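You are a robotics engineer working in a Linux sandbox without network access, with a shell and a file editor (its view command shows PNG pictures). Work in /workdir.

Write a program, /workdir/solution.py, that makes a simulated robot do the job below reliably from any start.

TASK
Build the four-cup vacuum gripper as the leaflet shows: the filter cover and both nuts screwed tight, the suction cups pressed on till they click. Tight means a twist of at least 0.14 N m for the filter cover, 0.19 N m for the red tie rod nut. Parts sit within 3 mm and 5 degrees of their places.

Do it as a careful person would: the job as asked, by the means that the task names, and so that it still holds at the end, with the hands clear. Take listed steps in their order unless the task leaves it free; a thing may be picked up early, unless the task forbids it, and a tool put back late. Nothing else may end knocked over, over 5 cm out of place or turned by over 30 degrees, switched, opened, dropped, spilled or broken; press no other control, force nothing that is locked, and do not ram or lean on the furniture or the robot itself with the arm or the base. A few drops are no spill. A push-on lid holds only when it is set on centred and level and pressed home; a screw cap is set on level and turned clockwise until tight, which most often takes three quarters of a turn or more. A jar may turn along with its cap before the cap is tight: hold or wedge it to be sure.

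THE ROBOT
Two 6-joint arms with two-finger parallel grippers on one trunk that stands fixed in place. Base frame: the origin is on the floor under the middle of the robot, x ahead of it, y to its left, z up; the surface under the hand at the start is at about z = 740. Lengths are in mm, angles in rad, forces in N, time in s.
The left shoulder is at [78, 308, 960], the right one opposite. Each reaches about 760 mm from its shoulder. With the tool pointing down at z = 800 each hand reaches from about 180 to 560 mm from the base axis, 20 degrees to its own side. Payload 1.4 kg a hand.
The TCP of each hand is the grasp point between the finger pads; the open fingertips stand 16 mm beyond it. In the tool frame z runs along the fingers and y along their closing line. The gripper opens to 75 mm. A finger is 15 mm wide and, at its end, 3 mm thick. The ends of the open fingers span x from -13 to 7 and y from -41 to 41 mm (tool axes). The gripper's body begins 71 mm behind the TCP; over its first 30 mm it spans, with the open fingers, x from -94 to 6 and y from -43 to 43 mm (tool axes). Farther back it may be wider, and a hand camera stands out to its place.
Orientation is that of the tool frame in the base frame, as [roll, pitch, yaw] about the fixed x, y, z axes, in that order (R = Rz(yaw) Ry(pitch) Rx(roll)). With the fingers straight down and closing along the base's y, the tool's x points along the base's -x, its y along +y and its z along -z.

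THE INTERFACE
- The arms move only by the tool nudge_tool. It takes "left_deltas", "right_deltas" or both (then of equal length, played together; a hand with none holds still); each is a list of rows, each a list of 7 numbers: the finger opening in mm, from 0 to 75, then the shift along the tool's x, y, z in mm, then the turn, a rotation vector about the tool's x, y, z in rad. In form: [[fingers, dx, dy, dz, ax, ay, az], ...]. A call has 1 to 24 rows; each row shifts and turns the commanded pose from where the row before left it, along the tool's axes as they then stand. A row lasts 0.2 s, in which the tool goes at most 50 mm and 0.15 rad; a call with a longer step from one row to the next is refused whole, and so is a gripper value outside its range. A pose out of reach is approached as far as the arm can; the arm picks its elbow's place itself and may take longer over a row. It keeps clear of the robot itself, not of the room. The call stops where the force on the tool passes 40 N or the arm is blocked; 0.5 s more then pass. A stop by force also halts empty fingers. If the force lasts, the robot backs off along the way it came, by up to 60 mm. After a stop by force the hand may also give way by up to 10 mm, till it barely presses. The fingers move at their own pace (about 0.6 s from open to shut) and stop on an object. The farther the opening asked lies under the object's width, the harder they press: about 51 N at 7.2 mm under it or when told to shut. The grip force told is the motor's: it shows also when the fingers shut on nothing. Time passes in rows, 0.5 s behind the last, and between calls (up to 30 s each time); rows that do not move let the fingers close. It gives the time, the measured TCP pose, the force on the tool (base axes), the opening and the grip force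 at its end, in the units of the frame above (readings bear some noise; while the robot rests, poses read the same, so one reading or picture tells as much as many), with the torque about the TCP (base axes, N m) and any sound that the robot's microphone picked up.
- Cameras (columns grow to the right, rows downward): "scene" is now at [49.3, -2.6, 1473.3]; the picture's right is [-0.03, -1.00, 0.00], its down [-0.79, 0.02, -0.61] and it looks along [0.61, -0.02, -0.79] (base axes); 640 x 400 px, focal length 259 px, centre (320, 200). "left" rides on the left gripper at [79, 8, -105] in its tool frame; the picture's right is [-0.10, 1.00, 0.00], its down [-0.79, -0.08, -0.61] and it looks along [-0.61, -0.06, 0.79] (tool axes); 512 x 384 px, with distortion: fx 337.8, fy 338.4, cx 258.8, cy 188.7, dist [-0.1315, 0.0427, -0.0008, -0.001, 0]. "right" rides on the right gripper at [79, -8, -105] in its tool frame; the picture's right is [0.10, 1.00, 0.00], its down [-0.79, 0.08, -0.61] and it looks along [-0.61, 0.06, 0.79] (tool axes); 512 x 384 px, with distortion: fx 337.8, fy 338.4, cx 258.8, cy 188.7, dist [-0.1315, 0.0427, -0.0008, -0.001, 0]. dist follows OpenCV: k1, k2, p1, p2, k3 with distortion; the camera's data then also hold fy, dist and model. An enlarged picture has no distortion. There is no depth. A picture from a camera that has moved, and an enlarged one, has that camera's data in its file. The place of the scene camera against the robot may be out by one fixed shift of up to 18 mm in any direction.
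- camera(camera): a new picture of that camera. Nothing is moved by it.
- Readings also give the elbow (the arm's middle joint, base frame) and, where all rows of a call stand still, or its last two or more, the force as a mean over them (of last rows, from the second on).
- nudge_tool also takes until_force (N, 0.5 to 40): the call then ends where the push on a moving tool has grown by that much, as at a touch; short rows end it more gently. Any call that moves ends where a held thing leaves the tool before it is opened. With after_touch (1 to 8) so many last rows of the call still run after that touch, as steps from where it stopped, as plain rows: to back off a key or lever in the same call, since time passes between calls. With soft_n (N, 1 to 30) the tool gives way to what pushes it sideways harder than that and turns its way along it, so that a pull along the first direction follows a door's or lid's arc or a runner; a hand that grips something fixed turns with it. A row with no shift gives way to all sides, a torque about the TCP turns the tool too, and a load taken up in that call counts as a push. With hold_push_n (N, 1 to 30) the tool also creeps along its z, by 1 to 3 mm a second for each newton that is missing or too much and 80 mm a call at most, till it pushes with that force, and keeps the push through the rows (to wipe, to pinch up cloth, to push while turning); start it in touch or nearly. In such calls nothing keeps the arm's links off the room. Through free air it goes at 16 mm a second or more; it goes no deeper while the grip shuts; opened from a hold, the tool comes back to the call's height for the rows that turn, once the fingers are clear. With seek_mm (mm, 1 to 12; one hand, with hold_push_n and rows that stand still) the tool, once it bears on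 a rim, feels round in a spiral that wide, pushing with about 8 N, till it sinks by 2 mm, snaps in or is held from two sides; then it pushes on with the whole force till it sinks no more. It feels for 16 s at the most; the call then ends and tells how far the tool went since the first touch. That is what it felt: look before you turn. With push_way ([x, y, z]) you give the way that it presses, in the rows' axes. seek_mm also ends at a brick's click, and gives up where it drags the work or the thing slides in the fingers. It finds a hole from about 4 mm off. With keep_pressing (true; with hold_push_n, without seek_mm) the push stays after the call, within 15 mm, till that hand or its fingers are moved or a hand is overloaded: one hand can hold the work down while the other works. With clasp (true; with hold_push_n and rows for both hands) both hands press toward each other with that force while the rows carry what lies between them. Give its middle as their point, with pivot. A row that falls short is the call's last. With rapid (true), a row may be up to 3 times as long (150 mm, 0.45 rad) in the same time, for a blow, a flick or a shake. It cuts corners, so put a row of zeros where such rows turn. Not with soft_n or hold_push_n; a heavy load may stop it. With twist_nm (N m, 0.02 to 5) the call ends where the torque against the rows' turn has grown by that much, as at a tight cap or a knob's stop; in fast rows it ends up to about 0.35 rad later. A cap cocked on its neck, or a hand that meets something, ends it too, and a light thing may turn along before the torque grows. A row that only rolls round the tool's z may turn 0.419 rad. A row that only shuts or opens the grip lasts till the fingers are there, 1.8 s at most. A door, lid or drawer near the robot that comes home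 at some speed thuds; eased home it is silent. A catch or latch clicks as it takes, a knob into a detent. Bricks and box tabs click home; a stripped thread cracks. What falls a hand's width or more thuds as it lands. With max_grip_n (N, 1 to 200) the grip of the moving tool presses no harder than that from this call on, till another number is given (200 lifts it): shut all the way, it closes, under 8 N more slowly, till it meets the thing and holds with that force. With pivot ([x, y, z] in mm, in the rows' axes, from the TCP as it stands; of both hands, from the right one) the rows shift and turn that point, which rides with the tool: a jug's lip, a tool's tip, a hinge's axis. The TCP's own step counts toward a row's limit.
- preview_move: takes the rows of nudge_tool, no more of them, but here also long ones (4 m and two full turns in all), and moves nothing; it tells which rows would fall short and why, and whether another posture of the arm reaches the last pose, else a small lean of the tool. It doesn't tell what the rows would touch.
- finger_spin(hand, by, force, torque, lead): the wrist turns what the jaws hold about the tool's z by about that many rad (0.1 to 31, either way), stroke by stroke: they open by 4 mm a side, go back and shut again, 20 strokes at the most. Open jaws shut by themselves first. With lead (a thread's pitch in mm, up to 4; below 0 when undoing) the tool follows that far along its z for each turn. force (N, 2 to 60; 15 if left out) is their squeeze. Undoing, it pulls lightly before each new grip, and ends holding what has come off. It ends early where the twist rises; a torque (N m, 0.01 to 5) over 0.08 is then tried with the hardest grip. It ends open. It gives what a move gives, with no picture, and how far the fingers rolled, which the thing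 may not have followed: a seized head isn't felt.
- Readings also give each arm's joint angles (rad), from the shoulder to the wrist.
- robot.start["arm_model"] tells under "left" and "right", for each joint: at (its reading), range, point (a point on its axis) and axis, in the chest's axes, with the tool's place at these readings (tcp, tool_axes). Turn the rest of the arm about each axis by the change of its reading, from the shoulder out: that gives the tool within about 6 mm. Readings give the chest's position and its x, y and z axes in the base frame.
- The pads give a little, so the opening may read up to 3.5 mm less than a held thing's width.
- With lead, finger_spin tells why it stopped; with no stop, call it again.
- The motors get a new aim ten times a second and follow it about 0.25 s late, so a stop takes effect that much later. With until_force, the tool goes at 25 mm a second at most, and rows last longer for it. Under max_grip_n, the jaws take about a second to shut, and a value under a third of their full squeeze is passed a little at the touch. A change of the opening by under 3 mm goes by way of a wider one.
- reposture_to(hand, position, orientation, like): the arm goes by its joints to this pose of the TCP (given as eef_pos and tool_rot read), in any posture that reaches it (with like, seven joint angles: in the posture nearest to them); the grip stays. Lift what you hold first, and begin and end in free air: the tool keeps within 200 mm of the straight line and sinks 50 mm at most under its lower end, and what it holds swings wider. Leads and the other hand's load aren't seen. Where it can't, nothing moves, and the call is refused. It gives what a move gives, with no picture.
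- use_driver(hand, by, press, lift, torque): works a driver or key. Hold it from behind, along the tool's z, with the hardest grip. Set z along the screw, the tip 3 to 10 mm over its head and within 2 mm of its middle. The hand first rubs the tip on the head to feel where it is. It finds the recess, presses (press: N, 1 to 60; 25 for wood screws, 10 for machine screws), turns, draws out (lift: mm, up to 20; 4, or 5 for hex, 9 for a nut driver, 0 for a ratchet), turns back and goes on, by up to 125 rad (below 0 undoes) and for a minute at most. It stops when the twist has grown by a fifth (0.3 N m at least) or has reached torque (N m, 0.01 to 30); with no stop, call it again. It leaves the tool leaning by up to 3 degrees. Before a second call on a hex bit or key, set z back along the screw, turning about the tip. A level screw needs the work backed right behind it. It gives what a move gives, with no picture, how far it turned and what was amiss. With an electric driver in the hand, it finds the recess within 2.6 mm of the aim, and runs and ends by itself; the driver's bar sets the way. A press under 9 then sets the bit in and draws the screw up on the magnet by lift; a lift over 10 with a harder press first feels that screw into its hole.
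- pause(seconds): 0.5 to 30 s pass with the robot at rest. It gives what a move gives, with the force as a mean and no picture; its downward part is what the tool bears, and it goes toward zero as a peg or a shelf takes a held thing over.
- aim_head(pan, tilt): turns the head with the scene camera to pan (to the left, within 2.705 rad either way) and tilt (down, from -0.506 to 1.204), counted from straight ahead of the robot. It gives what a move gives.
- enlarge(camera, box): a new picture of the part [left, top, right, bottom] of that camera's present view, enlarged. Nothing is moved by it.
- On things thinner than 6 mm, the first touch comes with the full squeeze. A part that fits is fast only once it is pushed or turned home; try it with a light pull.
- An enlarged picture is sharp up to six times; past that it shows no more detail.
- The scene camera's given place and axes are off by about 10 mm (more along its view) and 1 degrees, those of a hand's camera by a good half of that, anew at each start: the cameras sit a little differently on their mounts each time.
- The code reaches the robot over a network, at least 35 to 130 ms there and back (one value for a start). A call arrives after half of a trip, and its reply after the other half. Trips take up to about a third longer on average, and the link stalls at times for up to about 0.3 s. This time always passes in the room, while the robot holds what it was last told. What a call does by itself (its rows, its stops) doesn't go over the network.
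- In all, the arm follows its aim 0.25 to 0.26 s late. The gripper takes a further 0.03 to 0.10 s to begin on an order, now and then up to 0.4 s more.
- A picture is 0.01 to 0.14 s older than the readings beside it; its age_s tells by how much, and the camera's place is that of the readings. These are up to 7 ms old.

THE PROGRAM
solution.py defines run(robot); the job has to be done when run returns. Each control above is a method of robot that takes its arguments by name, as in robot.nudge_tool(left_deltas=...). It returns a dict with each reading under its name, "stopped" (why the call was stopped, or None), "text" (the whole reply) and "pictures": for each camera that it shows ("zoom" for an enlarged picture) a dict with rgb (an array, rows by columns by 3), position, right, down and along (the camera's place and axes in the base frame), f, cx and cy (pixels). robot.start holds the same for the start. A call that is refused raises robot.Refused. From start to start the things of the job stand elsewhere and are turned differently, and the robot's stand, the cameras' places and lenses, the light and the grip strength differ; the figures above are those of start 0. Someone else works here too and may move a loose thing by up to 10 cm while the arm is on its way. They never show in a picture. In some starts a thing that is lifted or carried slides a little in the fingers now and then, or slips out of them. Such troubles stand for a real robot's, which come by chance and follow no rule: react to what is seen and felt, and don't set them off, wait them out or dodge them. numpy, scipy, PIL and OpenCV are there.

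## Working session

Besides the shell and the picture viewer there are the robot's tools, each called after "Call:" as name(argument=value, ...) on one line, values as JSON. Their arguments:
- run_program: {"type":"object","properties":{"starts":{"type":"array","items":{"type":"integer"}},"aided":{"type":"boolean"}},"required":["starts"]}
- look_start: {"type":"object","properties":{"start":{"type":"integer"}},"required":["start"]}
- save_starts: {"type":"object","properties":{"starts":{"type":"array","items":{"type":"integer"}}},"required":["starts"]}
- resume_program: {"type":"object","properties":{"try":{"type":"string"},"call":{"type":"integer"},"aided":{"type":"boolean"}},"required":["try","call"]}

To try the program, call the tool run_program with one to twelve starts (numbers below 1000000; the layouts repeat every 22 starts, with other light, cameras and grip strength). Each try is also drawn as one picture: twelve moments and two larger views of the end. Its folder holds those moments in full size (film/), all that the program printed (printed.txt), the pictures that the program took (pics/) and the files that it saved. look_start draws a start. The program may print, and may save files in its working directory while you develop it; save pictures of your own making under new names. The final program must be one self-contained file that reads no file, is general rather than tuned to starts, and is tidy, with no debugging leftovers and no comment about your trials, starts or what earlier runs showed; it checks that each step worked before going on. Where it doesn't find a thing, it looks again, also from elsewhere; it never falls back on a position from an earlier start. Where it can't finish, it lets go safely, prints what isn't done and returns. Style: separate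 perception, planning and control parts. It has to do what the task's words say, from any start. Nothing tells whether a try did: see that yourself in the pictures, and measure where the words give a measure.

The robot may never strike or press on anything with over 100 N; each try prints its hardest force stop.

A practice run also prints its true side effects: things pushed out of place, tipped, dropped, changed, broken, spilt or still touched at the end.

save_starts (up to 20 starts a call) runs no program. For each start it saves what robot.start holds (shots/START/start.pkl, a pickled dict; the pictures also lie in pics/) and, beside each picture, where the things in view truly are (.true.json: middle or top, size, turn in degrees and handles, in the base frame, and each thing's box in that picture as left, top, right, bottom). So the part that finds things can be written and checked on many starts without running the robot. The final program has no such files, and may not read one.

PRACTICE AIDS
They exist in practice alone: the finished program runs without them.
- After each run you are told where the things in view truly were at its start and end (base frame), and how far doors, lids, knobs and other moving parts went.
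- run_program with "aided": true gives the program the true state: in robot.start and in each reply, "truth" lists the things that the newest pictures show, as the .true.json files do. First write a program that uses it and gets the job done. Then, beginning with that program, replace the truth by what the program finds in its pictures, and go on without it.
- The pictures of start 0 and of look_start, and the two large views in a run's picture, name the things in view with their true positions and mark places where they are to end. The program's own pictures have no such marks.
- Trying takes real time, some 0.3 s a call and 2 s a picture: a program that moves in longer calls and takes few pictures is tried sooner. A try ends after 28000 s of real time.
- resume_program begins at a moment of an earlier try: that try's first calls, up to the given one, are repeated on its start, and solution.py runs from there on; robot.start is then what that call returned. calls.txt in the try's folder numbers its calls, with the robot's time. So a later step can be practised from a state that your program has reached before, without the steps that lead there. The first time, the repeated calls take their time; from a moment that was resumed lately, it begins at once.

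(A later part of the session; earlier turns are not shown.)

Call:
run_program(starts=[0,1,2,3,4,5,6,7,8,9])

```text
start 0: the program ran to its end; ended at 16 s after 33 calls; force stops 0; side effects: none; picture: runs/011_start0/film.png
truly, at the start (base frame, mm): gripper flange middle [449.0, -29.0, 796.0], turned -165.0 degrees; filter element middle [622.0, 58.0, 753.0], turned -39.0 degrees; spacer tube middle [571.0, 125.0, 762.0], turned 28.0 degrees; spacer tube middle [487.0, 123.0, 762.0], turned -123.0 degrees; carrier bar middle [525.0, 474.0, 763.0], turned -43.0 degrees; keeper bar middle [475.0, 332.0, 752.0], turned 176.0 degrees; cup plunger middle [433.0, -136.0, 770.0], turned -142.0 degrees; coil spring middle [389.0, 81.0, 750.0], turned -13.0 degrees; cup plunger middle [278.0, -405.0, 770.0], turned -85.0 degrees; coil spring middle [304.0, -65.0, 750.0], turned 106.0 degrees; cup plunger middle [297.0, -280.0, 770.0], turned 113.0 degrees; coil spring middle [338.0, -439.0, 758.0], turned 68.0 degrees; cup plunger middle [477.0, -484.0, 770.0], turned 157.0 degrees; filter cover middle [292.0, 153.0, 752.0], turned -176.0 degrees; red tie rod nut middle [290.0, -200.0, 755.0], turned -68.0 degrees; red tie rod nut middle [355.0, -272.0, 763.0], turned 15.0 degrees
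truly, at the end (base frame, mm): gripper flange middle [449.0, -29.0, 796.0], turned -165.0 degrees; filter element middle [622.0, 58.0, 753.0], turned -39.0 degrees; spacer tube middle [571.0, 125.0, 762.0], turned 28.0 degrees; spacer tube middle [487.0, 123.0, 762.0], turned -123.0 degrees; carrier bar middle [525.0, 474.0, 763.0], turned -43.0 degrees; keeper bar middle [475.0, 332.0, 752.0], turned 176.0 degrees; coil spring middle [695.0, -357.0, 750.0], turned -87.0 degrees; cup plunger middle [433.0, -136.0, 770.0], turned -142.0 degrees; coil spring middle [389.0, 81.0, 750.0], turned -13.0 degrees; cup plunger middle [278.0, -405.0, 770.0], turned -85.0 degrees; coil spring middle [304.0, -65.0, 750.0], turned 106.0 degrees; cup plunger middle [297.0, -280.0, 770.0], turned 113.0 degrees; coil spring middle [338.0, -439.0, 758.0], turned 68.0 degrees; cup plunger middle [477.0, -484.0, 770.0], turned 157.0 degrees; filter cover middle [292.0, 153.0, 752.0], turned -176.0 degrees; red tie rod nut middle [290.0, -200.0, 755.0], turned -68.0 degrees

start 1: the program ran to its end; ended at 21 s after 40 calls; force stops 0; side effects: none; picture: runs/011_start1/film.png
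truly, at the start (base frame, mm): gripper flange middle [559.0, 63.0, 796.0], turned -95.0 degrees; spacer tube middle [345.0, 111.0, 762.0], turned -88.0 degrees; spacer tube middle [403.0, 65.0, 762.0], turned 156.0 degrees; carrier bar middle [497.0, 403.0, 766.0], turned -14.0 degrees; keeper bar middle [555.0, 316.0, 752.0], turned 173.0 degrees; coil spring middle [516.0, -72.0, 750.0], turned -95.0 degrees; cup plunger middle [317.0, -60.0, 770.0], turned 98.0 degrees; coil spring middle [537.0, -114.0, 750.0], turned 27.0 degrees; cup plunger middle [401.0, -48.0, 770.0], turned -140.0 degrees; coil spring middle [750.0, -222.0, 750.0], turned -152.0 degrees; coil spring middle [482.0, -435.0, 750.0], turned 128.0 degrees; cup plunger middle [403.0, -345.0, 778.0], turned 27.0 degrees; filter cover middle [443.0, 164.0, 752.0], turned -50.0 degrees; red tie rod nut middle [567.0, -74.0, 755.0], turned -179.0 degrees; red tie rod nut middle [705.0, -165.0, 755.0], turned -9.0 degrees; suction cup middle [687.0, -82.0, 752.0], turned -105.0 degrees
truly, at the end (base frame, mm): gripper flange middle [559.0, 63.0, 796.0], turned -95.0 degrees; filter element middle [333.0, 490.0, 753.0], turned 87.0 degrees; spacer tube middle [345.0, 111.0, 762.0], turned -88.0 degrees; spacer tube middle [403.0, 65.0, 762.0], turned 156.0 degrees; carrier bar middle [497.0, 403.0, 766.0], turned -14.0 degrees; keeper bar middle [555.0, 316.0, 752.0], turned 173.0 degrees; coil spring middle [516.0, -72.0, 750.0], turned -95.0 degrees; cup plunger middle [317.0, -60.0, 770.0], turned 98.0 degrees; coil spring middle [537.0, -114.0, 750.0], turned 27.0 degrees; cup plunger middle [401.0, -48.0, 770.0], turned -140.0 degrees; coil spring middle [750.0, -222.0, 750.0], turned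 -152.0 degrees; cup plunger middle [656.0, -394.0, 770.0], turned -171.0 degrees; coil spring middle [482.0, -435.0, 750.0], turned 128.0 degrees; cup plunger middle [403.0, -345.0, 778.0], turned 27.0 degrees; filter cover middle [443.0, 164.0, 752.0], turned -50.0 degrees; red tie rod nut middle [567.0, -74.0, 755.0], turned -179.0 degrees

start 2: the program ran to its end; ended at 18 s after 33 calls; force stops 0; side effects: none; picture: runs/011_start2/film.png
truly, at the start (base frame, mm): gripper flange middle [486.0, 67.0, 796.0], turned -92.0 degrees; filter element middle [296.0, 188.0, 753.0], turned -68.0 degrees; spacer tube middle [514.0, 315.0, 770.0], turned 30.0 degrees; spacer tube middle [638.0, 262.0, 762.0], turned -132.0 degrees; carrier bar middle [480.0, 465.0, 766.0], turned 18.0 degrees; keeper bar middle [581.0, 76.0, 744.0], turned 92.0 degrees; coil spring middle [575.0, -276.0, 758.0], turned 162.0 degrees; cup plunger middle [503.0, -341.0, 778.0], turned -1.0 degrees; coil spring middle [440.0, -300.0, 758.0], turned -83.0 degrees; cup plunger middle [571.0, -164.0, 778.0], turned -179.0 degrees; coil spring middle [317.0, -391.0, 749.0], turned 178.0 degrees; cup plunger middle [357.0, -163.0, 758.0], turned 6.0 degrees; coil spring middle [627.0, -58.0, 750.0], turned -88.0 degrees; cup plunger middle [440.0, -384.0, 770.0], turned -42.0 degrees; filter cover middle [319.0, 75.0, 752.0], turned -43.0 degrees; red tie rod nut middle [405.0, -67.0, 755.0], turned 96.0 degrees
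truly, at the end (base frame, mm): gripper flange middle [486.0, 67.0, 796.0], turned -92.0 degrees; filter element middle [296.0, 188.0, 753.0], turned -68.0 degrees; spacer tube middle [514.0, 315.0, 770.0], turned 30.0 degrees; spacer tube middle [638.0, 262.0, 762.0], turned -132.0 degrees; carrier bar middle [480.0, 465.0, 766.0], turned 18.0 degrees; keeper bar middle [581.0, 76.0, 744.0], turned 92.0 degrees; coil spring middle [575.0, -276.0, 758.0], turned 162.0 degrees; cup plunger middle [503.0, -341.0, 778.0], turned -1.0 degrees; coil spring middle [440.0, -300.0, 758.0], turned -83.0 degrees; cup plunger middle [571.0, -164.0, 778.0], turned -179.0 degrees; coil spring middle [317.0, -391.0, 749.0], turned 178.0 degrees; cup plunger middle [357.0, -163.0, 758.0], turned 6.0 degrees; coil spring middle [627.0, -58.0, 750.0], turned -88.0 degrees; cup plunger middle [440.0, -384.0, 770.0], turned -42.0 degrees; filter cover middle [319.0, 75.0, 752.0], turned -43.0 degrees; red tie rod nut middle [405.0, -67.0, 755.0], turned 96.0 degrees

start 3: the program ran to its end; ended at 16 s after 33 calls; force stops 0; side effects: none; picture: runs/011_start3/film.png
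truly, at the start (base frame, mm): gripper flange middle [547.0, 50.0, 796.0], turned -90.0 degrees; filter element middle [447.0, 548.0, 753.0], turned 22.0 degrees; spacer tube middle [696.0, 62.0, 762.0], turned -7.0 degrees; spacer tube middle [540.0, 561.0, 762.0], turned 101.0 degrees; carrier bar middle [499.0, 439.0, 766.0], turned -1.0 degrees; keeper bar middle [404.0, 267.0, 752.0], turned 66.0 degrees; coil spring middle [457.0, -88.0, 750.0], turned 137.0 degrees; cup plunger middle [629.0, 69.0, 770.0], turned -28.0 degrees; coil spring middle [298.0, -92.0, 750.0], turned 137.0 degrees; cup plunger middle [646.0, -50.0, 770.0], turned -52.0 degrees; coil spring middle [432.0, -178.0, 758.0], turned -169.0 degrees; cup plunger middle [413.0, -249.0, 778.0], turned 145.0 degrees; coil spring middle [364.0, -325.0, 758.0], turned -141.0 degrees; cup plunger middle [527.0, -384.0, 770.0], turned -2.0 degrees; filter cover middle [515.0, 189.0, 752.0], turned 41.0 degrees; red tie rod nut middle [373.0, -38.0, 755.0], turned 166.0 degrees
truly, at the end (base frame, mm): gripper flange middle [547.0, 50.0, 796.0], turned -90.0 degrees; filter element middle [447.0, 548.0, 753.0], turned 22.0 degrees; spacer tube middle [696.0, 62.0, 762.0], turned -7.0 degrees; spacer tube middle [540.0, 561.0, 762.0], turned 101.0 degrees; carrier bar middle [499.0, 439.0, 766.0], turned -1.0 degrees; keeper bar middle [404.0, 267.0, 752.0], turned 66.0 degrees; coil spring middle [457.0, -88.0, 750.0], turned 137.0 degrees; cup plunger middle [629.0, 69.0, 770.0], turned -28.0 degrees; coil spring middle [298.0, -92.0, 750.0], turned 137.0 degrees; cup plunger middle [646.0, -50.0, 770.0], turned -52.0 degrees; coil spring middle [432.0, -178.0, 758.0], turned -169.0 degrees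; cup plunger middle [413.0, -249.0, 778.0], turned 145.0 degrees; coil spring middle [364.0, -325.0, 758.0], turned -141.0 degrees; cup plunger middle [527.0, -384.0, 770.0], turned -2.0 degrees; filter cover middle [515.0, 189.0, 752.0], turned 41.0 degrees; red tie rod nut middle [373.0, -38.0, 755.0], turned 166.0 degrees

start 4: the program ran to its end; ended at 18 s after 40 calls; force stops 0; side effects: none; picture: runs/011_start4/film.png
truly, at the start (base frame, mm): gripper flange middle [602.0, -65.0, 796.0], turned 96.0 degrees; filter element middle [422.0, 204.0, 761.0], turned -100.0 degrees; spacer tube middle [693.0, -21.0, 762.0], turned -172.0 degrees; spacer tube middle [373.0, 66.0, 762.0], turned -177.0 degrees; carrier bar middle [500.0, 401.0, 764.0], turned 134.0 degrees; keeper bar middle [463.0, 261.0, 752.0], turned 0.0 degrees; coil spring middle [425.0, 16.0, 750.0], turned 125.0 degrees; cup plunger middle [394.0, -460.0, 778.0], turned -112.0 degrees; coil spring middle [336.0, -399.0, 750.0], turned 9.0 degrees; cup plunger middle [501.0, -231.0, 770.0], turned -109.0 degrees; coil spring middle [477.0, -391.0, 758.0], turned -124.0 degrees; cup plunger middle [474.0, -78.0, 770.0], turned -163.0 degrees; coil spring middle [684.0, -347.0, 750.0], turned 83.0 degrees; cup plunger middle [391.0, -149.0, 770.0], turned -30.0 degrees; filter cover middle [506.0, 97.0, 752.0], turned -96.0 degrees; red tie rod nut middle [716.0, -415.0, 755.0], turned 137.0 degrees
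truly, at the end (base frame, mm): gripper flange middle [602.0, -65.0, 796.0], turned 96.0 degrees; filter element middle [422.0, 204.0, 761.0], turned -100.0 degrees; spacer tube middle [693.0, -21.0, 762.0], turned -172.0 degrees; spacer tube middle [373.0, 66.0, 762.0], turned -177.0 degrees; carrier bar middle [500.0, 401.0, 764.0], turned 134.0 degrees; keeper bar middle [463.0, 261.0, 752.0], turned 0.0 degrees; coil spring middle [425.0, 16.0, 750.0], turned 125.0 degrees; cup plunger middle [394.0, -460.0, 778.0], turned -112.0 degrees; coil spring middle [336.0, -399.0, 750.0], turned 9.0 degrees; cup plunger middle [501.0, -231.0, 770.0], turned -109.0 degrees; coil spring middle [477.0, -391.0, 758.0], turned -124.0 degrees; cup plunger middle [474.0, -78.0, 770.0], turned -163.0 degrees; coil spring middle [684.0, -347.0, 750.0], turned 83.0 degrees; cup plunger middle [391.0, -149.0, 770.0], turned -30.0 degrees; filter cover middle [506.0, 97.0, 752.0], turned -96.0 degrees; red tie rod nut middle [716.0, -415.0, 755.0], turned 137.0 degrees

start 5: the program ran to its end; ended at 19 s after 35 calls; force stops 0; side effects: none; picture: runs/011_start5/film.png
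truly, at the start (base frame, mm): gripper flange middle [432.0, -20.0, 796.0], turned -89.0 degrees; filter element middle [293.0, 40.0, 753.0], turned -61.0 degrees; spacer tube middle [568.0, 65.0, 762.0], turned -19.0 degrees; spacer tube middle [267.0, -33.0, 762.0], turned 58.0 degrees; carrier bar middle [442.0, 370.0, 766.0], turned -5.0 degrees; keeper bar middle [351.0, 262.0, 752.0], turned -176.0 degrees; coil spring middle [499.0, -557.0, 750.0], turned 86.0 degrees; cup plunger middle [440.0, -349.0, 778.0], turned -173.0 degrees; coil spring middle [656.0, -362.0, 750.0], turned -56.0 degrees; cup plunger middle [361.0, -456.0, 778.0], turned 18.0 degrees; coil spring middle [530.0, -410.0, 758.0], turned -141.0 degrees; cup plunger middle [591.0, -122.0, 770.0], turned 58.0 degrees; coil spring middle [224.0, -428.0, 750.0], turned 102.0 degrees; cup plunger middle [632.0, -495.0, 770.0], turned 18.0 degrees; filter cover middle [326.0, 96.0, 752.0], turned 53.0 degrees; red tie rod nut middle [275.0, -291.0, 763.0], turned 76.0 degrees
truly, at the end (base frame, mm): gripper flange middle [432.0, -20.0, 796.0], turned -89.0 degrees; filter element middle [293.0, 40.0, 753.0], turned -61.0 degrees; spacer tube middle [568.0, 65.0, 762.0], turned -19.0 degrees; spacer tube middle [267.0, -33.0, 762.0], turned 58.0 degrees; carrier bar middle [442.0, 370.0, 766.0], turned -5.0 degrees; keeper bar middle [351.0, 262.0, 752.0], turned -176.0 degrees; coil spring middle [499.0, -557.0, 750.0], turned 86.0 degrees; cup plunger middle [440.0, -349.0, 778.0], turned -173.0 degrees; coil spring middle [656.0, -362.0, 750.0], turned -56.0 degrees; cup plunger middle [361.0, -456.0, 778.0], turned 18.0 degrees; coil spring middle [530.0, -410.0, 758.0], turned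 -141.0 degrees; cup plunger middle [591.0, -122.0, 770.0], turned 58.0 degrees; coil spring middle [224.0, -428.0, 750.0], turned 102.0 degrees; cup plunger middle [632.0, -495.0, 770.0], turned 18.0 degrees; filter cover middle [326.0, 96.0, 752.0], turned 53.0 degrees; red tie rod nut middle [275.0, -291.0, 763.0], turned 76.0 degrees

start 6: the program ran to its end; ended at 18 s after 33 calls; force stops 0; side effects: none; picture: runs/011_start6/film.png
truly, at the start (base frame, mm): gripper flange middle [454.0, 159.0, 796.0], turned -88.0 degrees; filter element middle [515.0, 493.0, 761.0], turned -154.0 degrees; spacer tube middle [447.0, 535.0, 770.0], turned -16.0 degrees; spacer tube middle [499.0, 570.0, 770.0], turned -92.0 degrees; carrier bar middle [457.0, 674.0, 758.0], turned -160.0 degrees; keeper bar middle [335.0, 419.0, 752.0], turned 85.0 degrees; coil spring middle [302.0, 229.0, 750.0], turned 27.0 degrees; cup plunger middle [303.0, 12.0, 770.0], turned -106.0 degrees; coil spring middle [529.0, -171.0, 758.0], turned 64.0 degrees; cup plunger middle [352.0, 161.0, 770.0], turned -44.0 degrees; cup plunger middle [384.0, -133.0, 778.0], turned -37.0 degrees; coil spring middle [650.0, -279.0, 750.0], turned -99.0 degrees; cup plunger middle [482.0, -360.0, 770.0], turned -35.0 degrees; filter cover middle [574.0, 219.0, 752.0], turned 31.0 degrees; red tie rod nut middle [428.0, -75.0, 763.0], turned 33.0 degrees; red tie rod nut middle [473.0, -7.0, 755.0], turned 94.0 degrees
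truly, at the end (base frame, mm): gripper flange middle [454.0, 159.0, 796.0], turned -88.0 degrees; filter element middle [515.0, 493.0, 761.0], turned -154.0 degrees; spacer tube middle [447.0, 535.0, 770.0], turned -16.0 degrees; spacer tube middle [499.0, 570.0, 770.0], turned -92.0 degrees; carrier bar middle [457.0, 674.0, 758.0], turned -160.0 degrees; keeper bar middle [335.0, 419.0, 752.0], turned 85.0 degrees; coil spring middle [302.0, 229.0, 750.0], turned 27.0 degrees; cup plunger middle [303.0, 12.0, 770.0], turned -106.0 degrees; coil spring middle [529.0, -171.0, 758.0], turned 64.0 degrees; cup plunger middle [352.0, 161.0, 770.0], turned -44.0 degrees; coil spring middle [534.0, -291.0, 749.0], turned 0.0 degrees; cup plunger middle [384.0, -133.0, 778.0], turned -37.0 degrees; coil spring middle [650.0, -279.0, 750.0], turned -99.0 degrees; cup plunger middle [482.0, -360.0, 770.0], turned -35.0 degrees; filter cover middle [574.0, 219.0, 752.0], turned 31.0 degrees; red tie rod nut middle [428.0, -75.0, 763.0], turned 33.0 degrees

start 7: the program ran to its end; ended at 18 s after 35 calls; force stops 0; side effects: none; picture: runs/011_start7/film.png
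truly, at the start (base frame, mm): gripper flange middle [446.0, 91.0, 796.0], turned 13.0 degrees; spacer tube middle [431.0, 485.0, 762.0], turned -79.0 degrees; spacer tube middle [598.0, 266.0, 770.0], turned -98.0 degrees; carrier bar middle [545.0, 406.0, 766.0], turned -178.0 degrees; keeper bar middle [485.0, 358.0, 752.0], turned 1.0 degrees; coil spring middle [338.0, -58.0, 750.0], turned 94.0 degrees; cup plunger middle [396.0, -126.0, 770.0], turned 75.0 degrees; coil spring middle [576.0, -419.0, 750.0], turned 40.0 degrees; cup plunger middle [421.0, -322.0, 778.0], turned -52.0 degrees; coil spring middle [365.0, -306.0, 758.0], turned -166.0 degrees; cup plunger middle [479.0, -95.0, 770.0], turned 10.0 degrees; coil spring middle [340.0, -97.0, 750.0], turned -173.0 degrees; cup plunger middle [595.0, -42.0, 770.0], turned 90.0 degrees; filter cover middle [550.0, -20.0, 752.0], turned 174.0 degrees; red tie rod nut middle [442.0, -45.0, 755.0], turned -142.0 degrees; red tie rod nut middle [642.0, -19.0, 755.0], turned 4.0 degrees
truly, at the end (base frame, mm): gripper flange middle [446.0, 91.0, 796.0], turned 13.0 degrees; filter element middle [596.0, 315.0, 761.0], turned 75.0 degrees; spacer tube middle [431.0, 485.0, 762.0], turned -79.0 degrees; spacer tube middle [598.0, 266.0, 770.0], turned -98.0 degrees; carrier bar middle [545.0, 406.0, 766.0], turned -178.0 degrees; keeper bar middle [485.0, 358.0, 752.0], turned 1.0 degrees; coil spring middle [338.0, -58.0, 750.0], turned 94.0 degrees; cup plunger middle [396.0, -126.0, 770.0], turned 75.0 degrees; coil spring middle [576.0, -419.0, 750.0], turned 40.0 degrees; cup plunger middle [421.0, -322.0, 778.0], turned -52.0 degrees; coil spring middle [365.0, -306.0, 758.0], turned -166.0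 degrees; cup plunger middle [479.0, -95.0, 770.0], turned 10.0 degrees; coil spring middle [340.0, -97.0, 750.0], turned -173.0 degrees; cup plunger middle [595.0, -42.0, 770.0], turned 90.0 degrees; filter cover middle [550.0, -20.0, 752.0], turned 174.0 degrees; red tie rod nut middle [442.0, -45.0, 755.0], turned -142.0 degrees

start 8: the program ran to its end; ended at 17 s after 40 calls; force stops 0; side effects: none; picture: runs/011_start8/film.png
truly, at the start (base frame, mm): gripper flange middle [479.0, 87.0, 796.0], turned -101.0 degrees; filter element middle [669.0, 332.0, 753.0], turned -24.0 degrees; spacer tube middle [638.0, 277.0, 762.0], turned 133.0 degrees; spacer tube middle [405.0, 237.0, 762.0], turned 16.0 degrees; carrier bar middle [387.0, 536.0, 765.0], turned 164.0 degrees; keeper bar middle [620.0, 393.0, 750.0], turned 2.0 degrees; coil spring middle [585.0, 216.0, 750.0], turned -173.0 degrees; coil spring middle [644.0, 25.0, 750.0], turned 135.0 degrees; cup plunger middle [366.0, -44.0, 770.0], turned -178.0 degrees; coil spring middle [563.0, -191.0, 758.0], turned 64.0 degrees; cup plunger middle [517.0, -94.0, 778.0], turned 137.0 degrees; coil spring middle [283.0, -173.0, 749.0], turned -86.0 degrees; cup plunger middle [517.0, -392.0, 770.0], turned -168.0 degrees; filter cover middle [519.0, 330.0, 760.0], turned -90.0 degrees; red tie rod nut middle [394.0, -399.0, 755.0], turned 163.0 degrees; red tie rod nut middle [466.0, -415.0, 755.0], turned -3.0 degrees
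truly, at the end (base frame, mm): gripper flange middle [479.0, 87.0, 796.0], turned -101.0 degrees; filter element middle [669.0, 332.0, 753.0], turned -24.0 degrees; spacer tube middle [638.0, 277.0, 762.0], turned 133.0 degrees; spacer tube middle [405.0, 237.0, 762.0], turned 16.0 degrees; carrier bar middle [387.0, 536.0, 765.0], turned 164.0 degrees; keeper bar middle [620.0, 393.0, 750.0], turned 2.0 degrees; coil spring middle [585.0, 216.0, 750.0], turned -173.0 degrees; cup plunger middle [635.0, -306.0, 770.0], turned 41.0 degrees; coil spring middle [644.0, 25.0, 750.0], turned 135.0 degrees; cup plunger middle [366.0, -44.0, 770.0], turned -178.0 degrees; coil spring middle [563.0, -191.0, 758.0], turned 64.0 degrees; cup plunger middle [517.0, -94.0, 778.0], turned 137.0 degrees; coil spring middle [283.0, -173.0, 749.0], turned -86.0 degrees; cup plunger middle [517.0, -392.0, 770.0], turned -168.0 degrees; filter cover middle [519.0, 330.0, 760.0], turned -90.0 degrees; red tie rod nut middle [394.0, -399.0, 755.0], turned 163.0 degrees

start 9: the program ran to its end; ended at 19 s after 35 calls; force stops 0; side effects: none; picture: runs/011_start9/film.png
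truly, at the start (base frame, mm): gripper flange middle [473.0, 41.0, 796.0], turned 20.0 degrees; filter element middle [390.0, 274.0, 761.0], turned -81.0 degrees; spacer tube middle [470.0, 532.0, 762.0], turned 76.0 degrees; spacer tube middle [679.0, 71.0, 762.0], turned 51.0 degrees; carrier bar middle [460.0, 398.0, 766.0], turned -3.0 degrees; keeper bar middle [648.0, 260.0, 744.0], turned -88.0 degrees; coil spring middle [685.0, -268.0, 750.0], turned 15.0 degrees; cup plunger middle [376.0, -171.0, 778.0], turned -44.0 degrees; coil spring middle [320.0, -225.0, 750.0], turned -33.0 degrees; cup plunger middle [635.0, -245.0, 778.0], turned -157.0 degrees; coil spring middle [343.0, -375.0, 750.0], turned -56.0 degrees; cup plunger middle [383.0, -94.0, 770.0], turned -171.0 degrees; coil spring middle [612.0, -85.0, 750.0], turned 94.0 degrees; cup plunger middle [410.0, -261.0, 778.0], turned 61.0 degrees; filter cover middle [414.0, 161.0, 752.0], turned 93.0 degrees; red tie rod nut middle [327.0, 5.0, 755.0], turned -122.0 degrees
truly, at the end (base frame, mm): gripper flange middle [473.0, 41.0, 796.0], turned 20.0 degrees; filter element middle [390.0, 274.0, 761.0], turned -81.0 degrees; spacer tube middle [470.0, 532.0, 762.0], turned 76.0 degrees; spacer tube middle [679.0, 71.0, 762.0], turned 51.0 degrees; carrier bar middle [460.0, 398.0, 766.0], turned -3.0 degrees; keeper bar middle [648.0, 260.0, 744.0], turned -88.0 degrees; coil spring middle [685.0, -268.0, 750.0], turned 15.0 degrees; cup plunger middle [376.0, -171.0, 778.0], turned -44.0 degrees; coil spring middle [320.0, -225.0, 750.0], turned -33.0 degrees; cup plunger middle [635.0, -245.0, 778.0], turned -157.0 degrees; coil spring middle [343.0, -375.0, 750.0], turned -56.0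 degrees; cup plunger middle [383.0, -94.0, 770.0], turned -171.0 degrees; coil spring middle [612.0, -85.0, 750.0], turned 94.0 degrees; cup plunger middle [410.0, -261.0, 778.0], turned 61.0 degrees; filter cover middle [414.0, 161.0, 752.0], turned 93.0 degrees; red tie rod nut middle [327.0, 5.0, 755.0], turned -122.0 degrees
```

Call:
run_program(starts=[10,11,12,13,14,15,16,17,18,19])

```text
start 10: the program ran to its end; ended at 16 s after 35 calls; force stops 0; side effects: none; picture: runs/012_start10/film.png
truly, at the start (base frame, mm): gripper flange middle [498.0, 125.0, 796.0], turned -137.0 degrees; filter element middle [450.0, 290.0, 753.0], turned 180.0 degrees; spacer tube middle [583.0, 328.0, 762.0], turned -89.0 degrees; spacer tube middle [531.0, 419.0, 770.0], turned -84.0 degrees; carrier bar middle [394.0, 580.0, 766.0], turned 30.0 degrees; keeper bar middle [400.0, 460.0, 752.0], turned 0.0 degrees; coil spring middle [355.0, -247.0, 758.0], turned 140.0 degrees; cup plunger middle [404.0, -28.0, 770.0], turned -36.0 degrees; coil spring middle [468.0, -315.0, 750.0], turned -163.0 degrees; cup plunger middle [293.0, 21.0, 770.0], turned 136.0 degrees; coil spring middle [355.0, -108.0, 758.0], turned -114.0 degrees; cup plunger middle [235.0, -180.0, 770.0], turned 9.0 degrees; coil spring middle [406.0, -328.0, 750.0], turned -138.0 degrees; cup plunger middle [493.0, -31.0, 770.0], turned -60.0 degrees; filter cover middle [277.0, 173.0, 752.0], turned 50.0 degrees; red tie rod nut middle [303.0, -153.0, 763.0], turned -134.0 degrees
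truly, at the end (base frame, mm): gripper flange middle [498.0, 125.0, 796.0], turned -137.0 degrees; filter element middle [450.0, 290.0, 753.0], turned 180.0 degrees; spacer tube middle [583.0, 328.0, 762.0], turned -89.0 degrees; spacer tube middle [531.0, 419.0, 770.0], turned -84.0 degrees; carrier bar middle [394.0, 580.0, 766.0], turned 30.0 degrees; keeper bar middle [400.0, 460.0, 752.0], turned 0.0 degrees; coil spring middle [355.0, -247.0, 758.0], turned 140.0 degrees; cup plunger middle [404.0, -28.0, 770.0], turned -36.0 degrees; coil spring middle [468.0, -315.0, 750.0], turned -163.0 degrees; cup plunger middle [293.0, 21.0, 770.0], turned 136.0 degrees; coil spring middle [355.0, -108.0, 758.0], turned -114.0 degrees; cup plunger middle [235.0, -180.0, 770.0], turned 9.0 degrees; coil spring middle [406.0, -328.0, 750.0], turned -138.0 degrees; cup plunger middle [493.0, -31.0, 770.0], turned -60.0 degrees; filter cover middle [277.0, 173.0, 752.0], turned 50.0 degrees; red tie rod nut middle [303.0, -153.0, 763.0], turned -134.0 degrees

start 11: the program ran to its end; ended at 18 s after 33 calls; force stops 0; side effects: none; picture: runs/012_start11/film.png
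truly, at the start (base frame, mm): gripper flange middle [569.0, 106.0, 796.0], turned 56.0 degrees; filter element middle [437.0, 59.0, 753.0], turned -145.0 degrees; spacer tube middle [485.0, -34.0, 762.0], turned -28.0 degrees; spacer tube middle [626.0, 279.0, 762.0], turned -26.0 degrees; carrier bar middle [405.0, 495.0, 764.0], turned 156.0 degrees; keeper bar middle [423.0, 362.0, 752.0], turned 1.0 degrees; coil spring middle [564.0, -158.0, 758.0], turned -98.0 degrees; cup plunger middle [476.0, -426.0, 770.0], turned -49.0 degrees; coil spring middle [325.0, -410.0, 750.0], turned -65.0 degrees; cup plunger middle [384.0, -63.0, 770.0], turned 39.0 degrees; coil spring middle [682.0, -409.0, 750.0], turned -105.0 degrees; cup plunger middle [519.0, -413.0, 770.0], turned 7.0 degrees; coil spring middle [549.0, -248.0, 758.0], turned 89.0 degrees; cup plunger middle [643.0, -343.0, 770.0], turned -157.0 degrees; filter cover middle [421.0, 138.0, 752.0], turned -88.0 degrees; red tie rod nut middle [510.0, -95.0, 755.0], turned 116.0 degrees
truly, at the end (base frame, mm): gripper flange middle [569.0, 106.0, 796.0], turned 56.0 degrees; filter element middle [437.0, 59.0, 753.0], turned -145.0 degrees; spacer tube middle [485.0, -34.0, 762.0], turned -28.0 degrees; spacer tube middle [626.0, 279.0, 762.0], turned -26.0 degrees; carrier bar middle [405.0, 495.0, 764.0], turned 156.0 degrees; keeper bar middle [423.0, 362.0, 752.0], turned 1.0 degrees; coil spring middle [564.0, -158.0, 758.0], turned -98.0 degrees; cup plunger middle [476.0, -426.0, 770.0], turned -49.0 degrees; coil spring middle [325.0, -410.0, 750.0], turned -65.0 degrees; cup plunger middle [384.0, -63.0, 770.0], turned 39.0 degrees; coil spring middle [682.0, -409.0, 750.0], turned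 -105.0 degrees; cup plunger middle [519.0, -413.0, 770.0], turned 7.0 degrees; coil spring middle [549.0, -248.0, 758.0], turned 89.0 degrees; cup plunger middle [643.0, -343.0, 770.0], turned -157.0 degrees; filter cover middle [421.0, 138.0, 752.0], turned -88.0 degrees; red tie rod nut middle [510.0, -95.0, 755.0], turned 116.0 degrees

start 12: the program ran to its end; ended at 16 s after 33 calls; force stops 0; side effects: none; picture: runs/012_start12/film.png
truly, at the start (base frame, mm): gripper flange middle [546.0, 159.0, 796.0], turned -49.0 degrees; filter element middle [661.0, 365.0, 753.0], turned -68.0 degrees; spacer tube middle [464.0, 369.0, 770.0], turned 109.0 degrees; spacer tube middle [531.0, 365.0, 770.0], turned 105.0 degrees; carrier bar middle [478.0, 632.0, 758.0], turned -146.0 degrees; keeper bar middle [500.0, 410.0, 752.0], turned 0.0 degrees; coil spring middle [435.0, -57.0, 750.0], turned 84.0 degrees; cup plunger middle [548.0, -399.0, 770.0], turned 129.0 degrees; coil spring middle [550.0, -293.0, 758.0], turned -76.0 degrees; cup plunger middle [427.0, -193.0, 778.0], turned 101.0 degrees; coil spring middle [442.0, -6.0, 750.0], turned -11.0 degrees; cup plunger middle [651.0, -15.0, 770.0], turned 3.0 degrees; coil spring middle [593.0, 21.0, 750.0], turned 116.0 degrees; cup plunger middle [405.0, -286.0, 778.0], turned 76.0 degrees; filter cover middle [592.0, 320.0, 760.0], turned -162.0 degrees; red tie rod nut middle [362.0, -181.0, 763.0], turned 85.0 degrees
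truly, at the end (base frame, mm): gripper flange middle [546.0, 159.0, 796.0], turned -49.0 degrees; filter element middle [661.0, 365.0, 753.0], turned -68.0 degrees; spacer tube middle [464.0, 369.0, 770.0], turned 109.0 degrees; spacer tube middle [531.0, 365.0, 770.0], turned 105.0 degrees; carrier bar middle [478.0, 632.0, 758.0], turned -146.0 degrees; keeper bar middle [500.0, 410.0, 752.0], turned 0.0 degrees; coil spring middle [435.0, -57.0, 750.0], turned 84.0 degrees; cup plunger middle [548.0, -399.0, 770.0], turned 129.0 degrees; cup plunger middle [427.0, -193.0, 778.0], turned 101.0 degrees; cup plunger middle [651.0, -15.0, 770.0], turned 3.0 degrees; coil spring middle [593.0, 21.0, 750.0], turned 116.0 degrees; cup plunger middle [405.0, -286.0, 778.0], turned 76.0 degrees; filter cover middle [592.0, 320.0, 760.0], turned -162.0 degrees; red tie rod nut middle [362.0, -181.0, 763.0], turned 85.0 degrees; red tie rod nut middle [581.0, -25.0, 755.0], turned -95.0 degrees; suction cup middle [373.0, -382.0, 752.0], turned -37.0 degrees

start 13: the program ran to its end; ended at 17 s after 33 calls; force stops 0; side effects: none; picture: runs/012_start13/film.png
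truly, at the start (base frame, mm): gripper flange middle [504.0, -7.0, 796.0], turned -91.0 degrees; filter element middle [549.0, 160.0, 753.0], turned -31.0 degrees; spacer tube middle [325.0, 2.0, 762.0], turned -42.0 degrees; spacer tube middle [595.0, 24.0, 762.0], turned -86.0 degrees; carrier bar middle [480.0, 435.0, 766.0], turned 147.0 degrees; keeper bar middle [430.0, 316.0, 752.0], turned 1.0 degrees; coil spring middle [492.0, -497.0, 750.0], turned -132.0 degrees; cup plunger middle [377.0, -14.0, 770.0], turned 152.0 degrees; coil spring middle [489.0, -374.0, 758.0], turned 155.0 degrees; cup plunger middle [402.0, -89.0, 770.0], turned 129.0 degrees; coil spring middle [280.0, -114.0, 750.0], turned -101.0 degrees; cup plunger middle [544.0, -509.0, 770.0], turned 129.0 degrees; coil spring middle [663.0, -406.0, 750.0], turned -2.0 degrees; cup plunger middle [567.0, -231.0, 778.0], turned 151.0 degrees; filter cover middle [616.0, 135.0, 752.0], turned 82.0 degrees; red tie rod nut middle [512.0, -204.0, 763.0], turned -42.0 degrees
truly, at the end (base frame, mm): gripper flange middle [504.0, -7.0, 796.0], turned -91.0 degrees; filter element middle [549.0, 160.0, 753.0], turned -31.0 degrees; spacer tube middle [325.0, 2.0, 762.0], turned -42.0 degrees; spacer tube middle [595.0, 24.0, 762.0], turned -86.0 degrees; carrier bar middle [480.0, 435.0, 766.0], turned 147.0 degrees; keeper bar middle [430.0, 316.0, 752.0], turned 1.0 degrees; coil spring middle [492.0, -497.0, 750.0], turned -132.0 degrees; cup plunger middle [377.0, -14.0, 770.0], turned 152.0 degrees; coil spring middle [489.0, -374.0, 758.0], turned 155.0 degrees; cup plunger middle [402.0, -89.0, 770.0], turned 129.0 degrees; coil spring middle [280.0, -114.0, 750.0], turned -101.0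 degrees; cup plunger middle [544.0, -509.0, 770.0], turned 129.0 degrees; coil spring middle [663.0, -406.0, 750.0], turned -2.0 degrees; cup plunger middle [567.0, -231.0, 778.0], turned 151.0 degrees; filter cover middle [616.0, 135.0, 752.0], turned 82.0 degrees; red tie rod nut middle [512.0, -204.0, 763.0], turned -42.0 degrees

start 14: the program ran to its end; ended at 16 s after 35 calls; force stops 0; side effects: none; picture: runs/012_start14/film.png
truly, at the start (base frame, mm): gripper flange middle [525.0, 12.0, 796.0], turned 87.0 degrees; filter element middle [366.0, 80.0, 753.0], turned 151.0 degrees; spacer tube middle [409.0, 111.0, 762.0], turned -52.0 degrees; spacer tube middle [480.0, 301.0, 770.0], turned 145.0 degrees; carrier bar middle [486.0, 464.0, 763.0], turned 28.0 degrees; keeper bar middle [661.0, 107.0, 744.0], turned 94.0 degrees; coil spring middle [721.0, -464.0, 750.0], turned 64.0 degrees; cup plunger middle [436.0, 25.0, 770.0], turned 62.0 degrees; coil spring middle [323.0, -251.0, 750.0], turned 68.0 degrees; cup plunger middle [600.0, -239.0, 778.0], turned -130.0 degrees; coil spring middle [405.0, -290.0, 758.0], turned -31.0 degrees; coil spring middle [330.0, -360.0, 750.0], turned 107.0 degrees; filter cover middle [425.0, 287.0, 760.0], turned 53.0 degrees; red tie rod nut middle [603.0, -144.0, 755.0], turned 153.0 degrees; red tie rod nut middle [739.0, -387.0, 755.0], turned 159.0 degrees; suction cup middle [346.0, -91.0, 752.0], turned 44.0 degrees
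truly, at the end (base frame, mm): gripper flange middle [525.0, 12.0, 796.0], turned 87.0 degrees; filter element middle [366.0, 80.0, 753.0], turned 151.0 degrees; spacer tube middle [409.0, 111.0, 762.0], turned -52.0 degrees; spacer tube middle [480.0, 301.0, 770.0], turned 145.0 degrees; carrier bar middle [486.0, 464.0, 763.0], turned 28.0 degrees; keeper bar middle [661.0, 107.0, 744.0], turned 94.0 degrees; coil spring middle [721.0, -464.0, 750.0], turned 64.0 degrees; cup plunger middle [436.0, 25.0, 770.0], turned 62.0 degrees; coil spring middle [323.0, -251.0, 750.0], turned 68.0 degrees; cup plunger middle [600.0, -239.0, 778.0], turned -130.0 degrees; coil spring middle [405.0, -290.0, 758.0], turned -31.0 degrees; cup plunger middle [638.0, -433.0, 770.0], turned 162.0 degrees; coil spring middle [330.0, -360.0, 750.0], turned 107.0 degrees; cup plunger middle [458.0, -393.0, 778.0], turned -9.0 degrees; filter cover middle [425.0, 287.0, 760.0], turned 53.0 degrees; red tie rod nut middle [603.0, -144.0, 755.0], turned 153.0 degrees

start 15: the program ran to its end; ended at 19 s after 40 calls; force stops 0; side effects: none; picture: runs/012_start15/film.png
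truly, at the start (base frame, mm): gripper flange middle [575.0, 127.0, 796.0], turned -150.0 degrees; filter element middle [448.0, 305.0, 761.0], turned -25.0 degrees; spacer tube middle [341.0, 183.0, 762.0], turned 25.0 degrees; spacer tube middle [430.0, 162.0, 762.0], turned -136.0 degrees; carrier bar middle [509.0, 589.0, 763.0], turned 57.0 degrees; keeper bar middle [604.0, 397.0, 752.0], turned -164.0 degrees; coil spring middle [665.0, -8.0, 750.0], turned -64.0 degrees; cup plunger middle [388.0, -64.0, 770.0], turned 51.0 degrees; coil spring middle [473.0, -75.0, 750.0], turned -179.0 degrees; cup plunger middle [434.0, -45.0, 770.0], turned -110.0 degrees; coil spring middle [519.0, -216.0, 758.0], turned -4.0 degrees; cup plunger middle [418.0, -302.0, 778.0], turned -155.0 degrees; coil spring middle [742.0, -268.0, 750.0], turned 54.0 degrees; cup plunger middle [565.0, -426.0, 770.0], turned -3.0 degrees; filter cover middle [393.0, 73.0, 752.0], turned -114.0 degrees; red tie rod nut middle [645.0, -109.0, 755.0], turned 177.0 degrees
truly, at the end (base frame, mm): gripper flange middle [575.0, 127.0, 796.0], turned -150.0 degrees; filter element middle [448.0, 305.0, 761.0], turned -25.0 degrees; spacer tube middle [341.0, 183.0, 762.0], turned 25.0 degrees; spacer tube middle [430.0, 162.0, 762.0], turned -136.0 degrees; carrier bar middle [509.0, 589.0, 763.0], turned 57.0 degrees; keeper bar middle [604.0, 397.0, 752.0], turned -164.0 degrees; coil spring middle [665.0, -8.0, 750.0], turned -64.0 degrees; cup plunger middle [388.0, -64.0, 770.0], turned 51.0 degrees; coil spring middle [473.0, -75.0, 750.0], turned -179.0 degrees; cup plunger middle [434.0, -45.0, 770.0], turned -110.0 degrees; coil spring middle [519.0, -216.0, 758.0], turned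 -4.0 degrees; cup plunger middle [418.0, -302.0, 778.0], turned -155.0 degrees; coil spring middle [742.0, -268.0, 750.0], turned 54.0 degrees; cup plunger middle [565.0, -426.0, 770.0], turned -3.0 degrees; filter cover middle [393.0, 73.0, 752.0], turned -114.0 degrees; red tie rod nut middle [645.0, -109.0, 755.0], turned 177.0 degrees

start 16: the program ran to its end; ended at 17 s after 40 calls; force stops 0; side effects: none; picture: runs/012_start16/film.png
truly, at the start (base frame, mm): gripper flange middle [420.0, 76.0, 796.0], turned 90.0 degrees; filter element middle [564.0, 254.0, 761.0], turned -23.0 degrees; spacer tube middle [629.0, 31.0, 762.0], turned -87.0 degrees; spacer tube middle [338.0, 199.0, 762.0], turned -111.0 degrees; carrier bar middle [527.0, 519.0, 764.0], turned 126.0 degrees; keeper bar middle [481.0, 384.0, 752.0], turned -12.0 degrees; coil spring middle [532.0, -316.0, 758.0], turned 34.0 degrees; cup plunger middle [290.0, -406.0, 770.0], turned -105.0 degrees; coil spring middle [482.0, -116.0, 749.0], turned -5.0 degrees; cup plunger middle [586.0, -232.0, 778.0], turned -36.0 degrees; coil spring middle [512.0, -426.0, 750.0], turned -96.0 degrees; cup plunger middle [393.0, -96.0, 750.0], turned -2.0 degrees; coil spring middle [378.0, -56.0, 750.0], turned 56.0 degrees; cup plunger middle [316.0, -31.0, 749.0], turned 28.0 degrees; filter cover middle [552.0, 97.0, 752.0], turned -152.0 degrees; red tie rod nut middle [293.0, 142.0, 755.0], turned 178.0 degrees
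truly, at the end (base frame, mm): gripper flange middle [420.0, 76.0, 796.0], turned 90.0 degrees; filter element middle [564.0, 254.0, 761.0], turned -23.0 degrees; spacer tube middle [629.0, 31.0, 762.0], turned -87.0 degrees; spacer tube middle [338.0, 199.0, 762.0], turned -111.0 degrees; carrier bar middle [527.0, 519.0, 764.0], turned 126.0 degrees; keeper bar middle [481.0, 384.0, 752.0], turned -12.0 degrees; coil spring middle [532.0, -316.0, 758.0], turned 34.0 degrees; cup plunger middle [290.0, -406.0, 770.0], turned -105.0 degrees; coil spring middle [482.0, -116.0, 749.0], turned -5.0 degrees; cup plunger middle [586.0, -232.0, 778.0], turned -36.0 degrees; coil spring middle [512.0, -426.0, 750.0], turned -96.0 degrees; cup plunger middle [393.0, -96.0, 750.0], turned -2.0 degrees; coil spring middle [378.0, -56.0, 750.0], turned 56.0 degrees; cup plunger middle [316.0, -31.0, 749.0], turned 28.0 degrees; filter cover middle [552.0, 97.0, 752.0], turned -152.0 degrees; red tie rod nut middle [293.0, 142.0, 755.0], turned 178.0 degrees

start 17: the program ran to its end; ended at 19 s after 35 calls; force stops 0; side effects: none; picture: runs/012_start17/film.png
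truly, at the start (base frame, mm): gripper flange middle [455.0, -57.0, 796.0], turned -150.0 degrees; filter element middle [343.0, 472.0, 753.0], turned 94.0 degrees; spacer tube middle [338.0, 89.0, 762.0], turned -96.0 degrees; spacer tube middle [252.0, 198.0, 770.0], turned -81.0 degrees; carrier bar middle [388.0, 343.0, 766.0], turned -8.0 degrees; keeper bar middle [406.0, 256.0, 752.0], turned -2.0 degrees; coil spring middle [657.0, -271.0, 750.0], turned 165.0 degrees; cup plunger middle [305.0, 7.0, 770.0], turned -99.0 degrees; coil spring middle [260.0, -2.0, 750.0], turned 120.0 degrees; cup plunger middle [296.0, -468.0, 770.0], turned -117.0 degrees; coil spring middle [290.0, -120.0, 750.0], turned -93.0 degrees; cup plunger middle [300.0, -220.0, 778.0], turned -1.0 degrees; coil spring middle [306.0, -347.0, 758.0], turned -8.0 degrees; cup plunger middle [293.0, -399.0, 778.0], turned -159.0 degrees; filter cover middle [429.0, 71.0, 752.0], turned 86.0 degrees; red tie rod nut middle [302.0, -161.0, 755.0], turned -87.0 degrees
truly, at the end (base frame, mm): gripper flange middle [455.0, -57.0, 796.0], turned -150.0 degrees; filter element middle [343.0, 472.0, 753.0], turned 94.0 degrees; spacer tube middle [338.0, 89.0, 762.0], turned -96.0 degrees; spacer tube middle [252.0, 198.0, 770.0], turned -81.0 degrees; carrier bar middle [388.0, 343.0, 766.0], turned -8.0 degrees; keeper bar middle [406.0, 256.0, 752.0], turned -2.0 degrees; coil spring middle [657.0, -271.0, 750.0], turned 165.0 degrees; cup plunger middle [305.0, 7.0, 770.0], turned -99.0 degrees; coil spring middle [260.0, -2.0, 750.0], turned 120.0 degrees; cup plunger middle [296.0, -468.0, 770.0], turned -117.0 degrees; coil spring middle [290.0, -120.0, 750.0], turned -93.0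 degrees; cup plunger middle [300.0, -220.0, 778.0], turned -1.0 degrees; coil spring middle [306.0, -347.0, 758.0], turned -8.0 degrees; cup plunger middle [293.0, -399.0, 778.0], turned -159.0 degrees; filter cover middle [429.0, 71.0, 752.0], turned 86.0 degrees; red tie rod nut middle [302.0, -161.0, 755.0], turned -87.0 degrees

start 18: the program ran to its end; ended at 19 s after 33 calls; force stops 0; side effects: none; picture: runs/012_start18/film.png
truly, at the start (base frame, mm): gripper flange middle [497.0, -18.0, 796.0], turned -134.0 degrees; filter element middle [267.0, 298.0, 761.0], turned 158.0 degrees; spacer tube middle [213.0, 234.0, 762.0], turned -45.0 degrees; spacer tube middle [250.0, 34.0, 762.0], turned 70.0 degrees; carrier bar middle [381.0, 507.0, 763.0], turned 126.0 degrees; keeper bar middle [497.0, 293.0, 752.0], turned -1.0 degrees; coil spring middle [573.0, -158.0, 750.0], turned 53.0 degrees; cup plunger middle [356.0, -82.0, 770.0], turned -63.0 degrees; coil spring middle [243.0, -9.0, 750.0], turned -154.0 degrees; cup plunger middle [300.0, -432.0, 770.0], turned -158.0 degrees; coil spring middle [274.0, -130.0, 750.0], turned 45.0 degrees; cup plunger middle [355.0, -401.0, 778.0], turned -140.0 degrees; coil spring middle [366.0, -470.0, 750.0], turned -78.0 degrees; cup plunger middle [269.0, -194.0, 778.0], turned -115.0 degrees; filter cover middle [346.0, 105.0, 752.0], turned 12.0 degrees; red tie rod nut middle [356.0, -347.0, 763.0], turned 82.0 degrees
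truly, at the end (base frame, mm): gripper flange middle [497.0, -18.0, 796.0], turned -134.0 degrees; filter element middle [267.0, 298.0, 761.0], turned 158.0 degrees; spacer tube middle [213.0, 234.0, 762.0], turned -45.0 degrees; spacer tube middle [250.0, 34.0, 762.0], turned 70.0 degrees; carrier bar middle [381.0, 507.0, 763.0], turned 126.0 degrees; keeper bar middle [497.0, 293.0, 752.0], turned -1.0 degrees; coil spring middle [573.0, -158.0, 750.0], turned 53.0 degrees; cup plunger middle [356.0, -82.0, 770.0], turned -63.0 degrees; coil spring middle [243.0, -9.0, 750.0], turned -154.0 degrees; cup plunger middle [300.0, -432.0, 770.0], turned -158.0 degrees; coil spring middle [274.0, -130.0, 750.0], turned 45.0 degrees; cup plunger middle [355.0, -401.0, 778.0], turned -140.0 degrees; coil spring middle [366.0, -470.0, 750.0], turned -78.0 degrees; cup plunger middle [269.0, -194.0, 778.0], turned -115.0 degrees; filter cover middle [346.0, 105.0, 752.0], turned 12.0 degrees; red tie rod nut middle [356.0, -347.0, 763.0], turned 82.0 degrees

start 19: the program ran to its end; ended at 17 s after 40 calls; force stops 0; side effects: none; picture: runs/012_start19/film.png
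truly, at the start (base frame, mm): gripper flange middle [481.0, 108.0, 796.0], turned -82.0 degrees; filter element middle [631.0, 131.0, 753.0], turned -107.0 degrees; spacer tube middle [515.0, 286.0, 762.0], turned 163.0 degrees; spacer tube middle [447.0, 416.0, 770.0], turned 117.0 degrees; carrier bar middle [454.0, 583.0, 766.0], turned -164.0 degrees; keeper bar middle [491.0, 477.0, 752.0], turned 179.0 degrees; coil spring middle [627.0, 264.0, 750.0], turned 126.0 degrees; cup plunger middle [357.0, -77.0, 778.0], turned -3.0 degrees; cup plunger middle [308.0, -265.0, 778.0], turned -23.0 degrees; coil spring middle [333.0, 99.0, 750.0], turned 23.0 degrees; cup plunger middle [429.0, -326.0, 770.0], turned -108.0 degrees; coil spring middle [363.0, -15.0, 749.0], turned 0.0 degrees; cup plunger middle [473.0, -50.0, 778.0], turned -111.0 degrees; filter cover middle [322.0, 266.0, 752.0], turned -55.0 degrees; red tie rod nut middle [635.0, -113.0, 755.0], turned -36.0 degrees; red tie rod nut middle [378.0, 99.0, 755.0], turned 36.0 degrees
truly, at the end (base frame, mm): gripper flange middle [481.0, 108.0, 796.0], turned -82.0 degrees; filter element middle [631.0, 131.0, 753.0], turned -107.0 degrees; spacer tube middle [515.0, 286.0, 762.0], turned 163.0 degrees; spacer tube middle [447.0, 416.0, 770.0], turned 117.0 degrees; carrier bar middle [454.0, 583.0, 766.0], turned -164.0 degrees; keeper bar middle [491.0, 477.0, 752.0], turned 179.0 degrees; coil spring middle [627.0, 264.0, 750.0], turned 126.0 degrees; cup plunger middle [357.0, -77.0, 778.0], turned -3.0 degrees; coil spring middle [622.0, -303.0, 750.0], turned -44.0 degrees; cup plunger middle [308.0, -265.0, 778.0], turned -23.0 degrees; coil spring middle [333.0, 99.0, 750.0], turned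 23.0 degrees; cup plunger middle [429.0, -326.0, 770.0], turned -108.0 degrees; coil spring middle [363.0, -15.0, 749.0], turned 0.0 degrees; cup plunger middle [473.0, -50.0, 778.0], turned -111.0 degrees; filter cover middle [322.0, 266.0, 752.0], turned -55.0 degrees; red tie rod nut middle [635.0, -113.0, 755.0], turned -36.0 degrees
```

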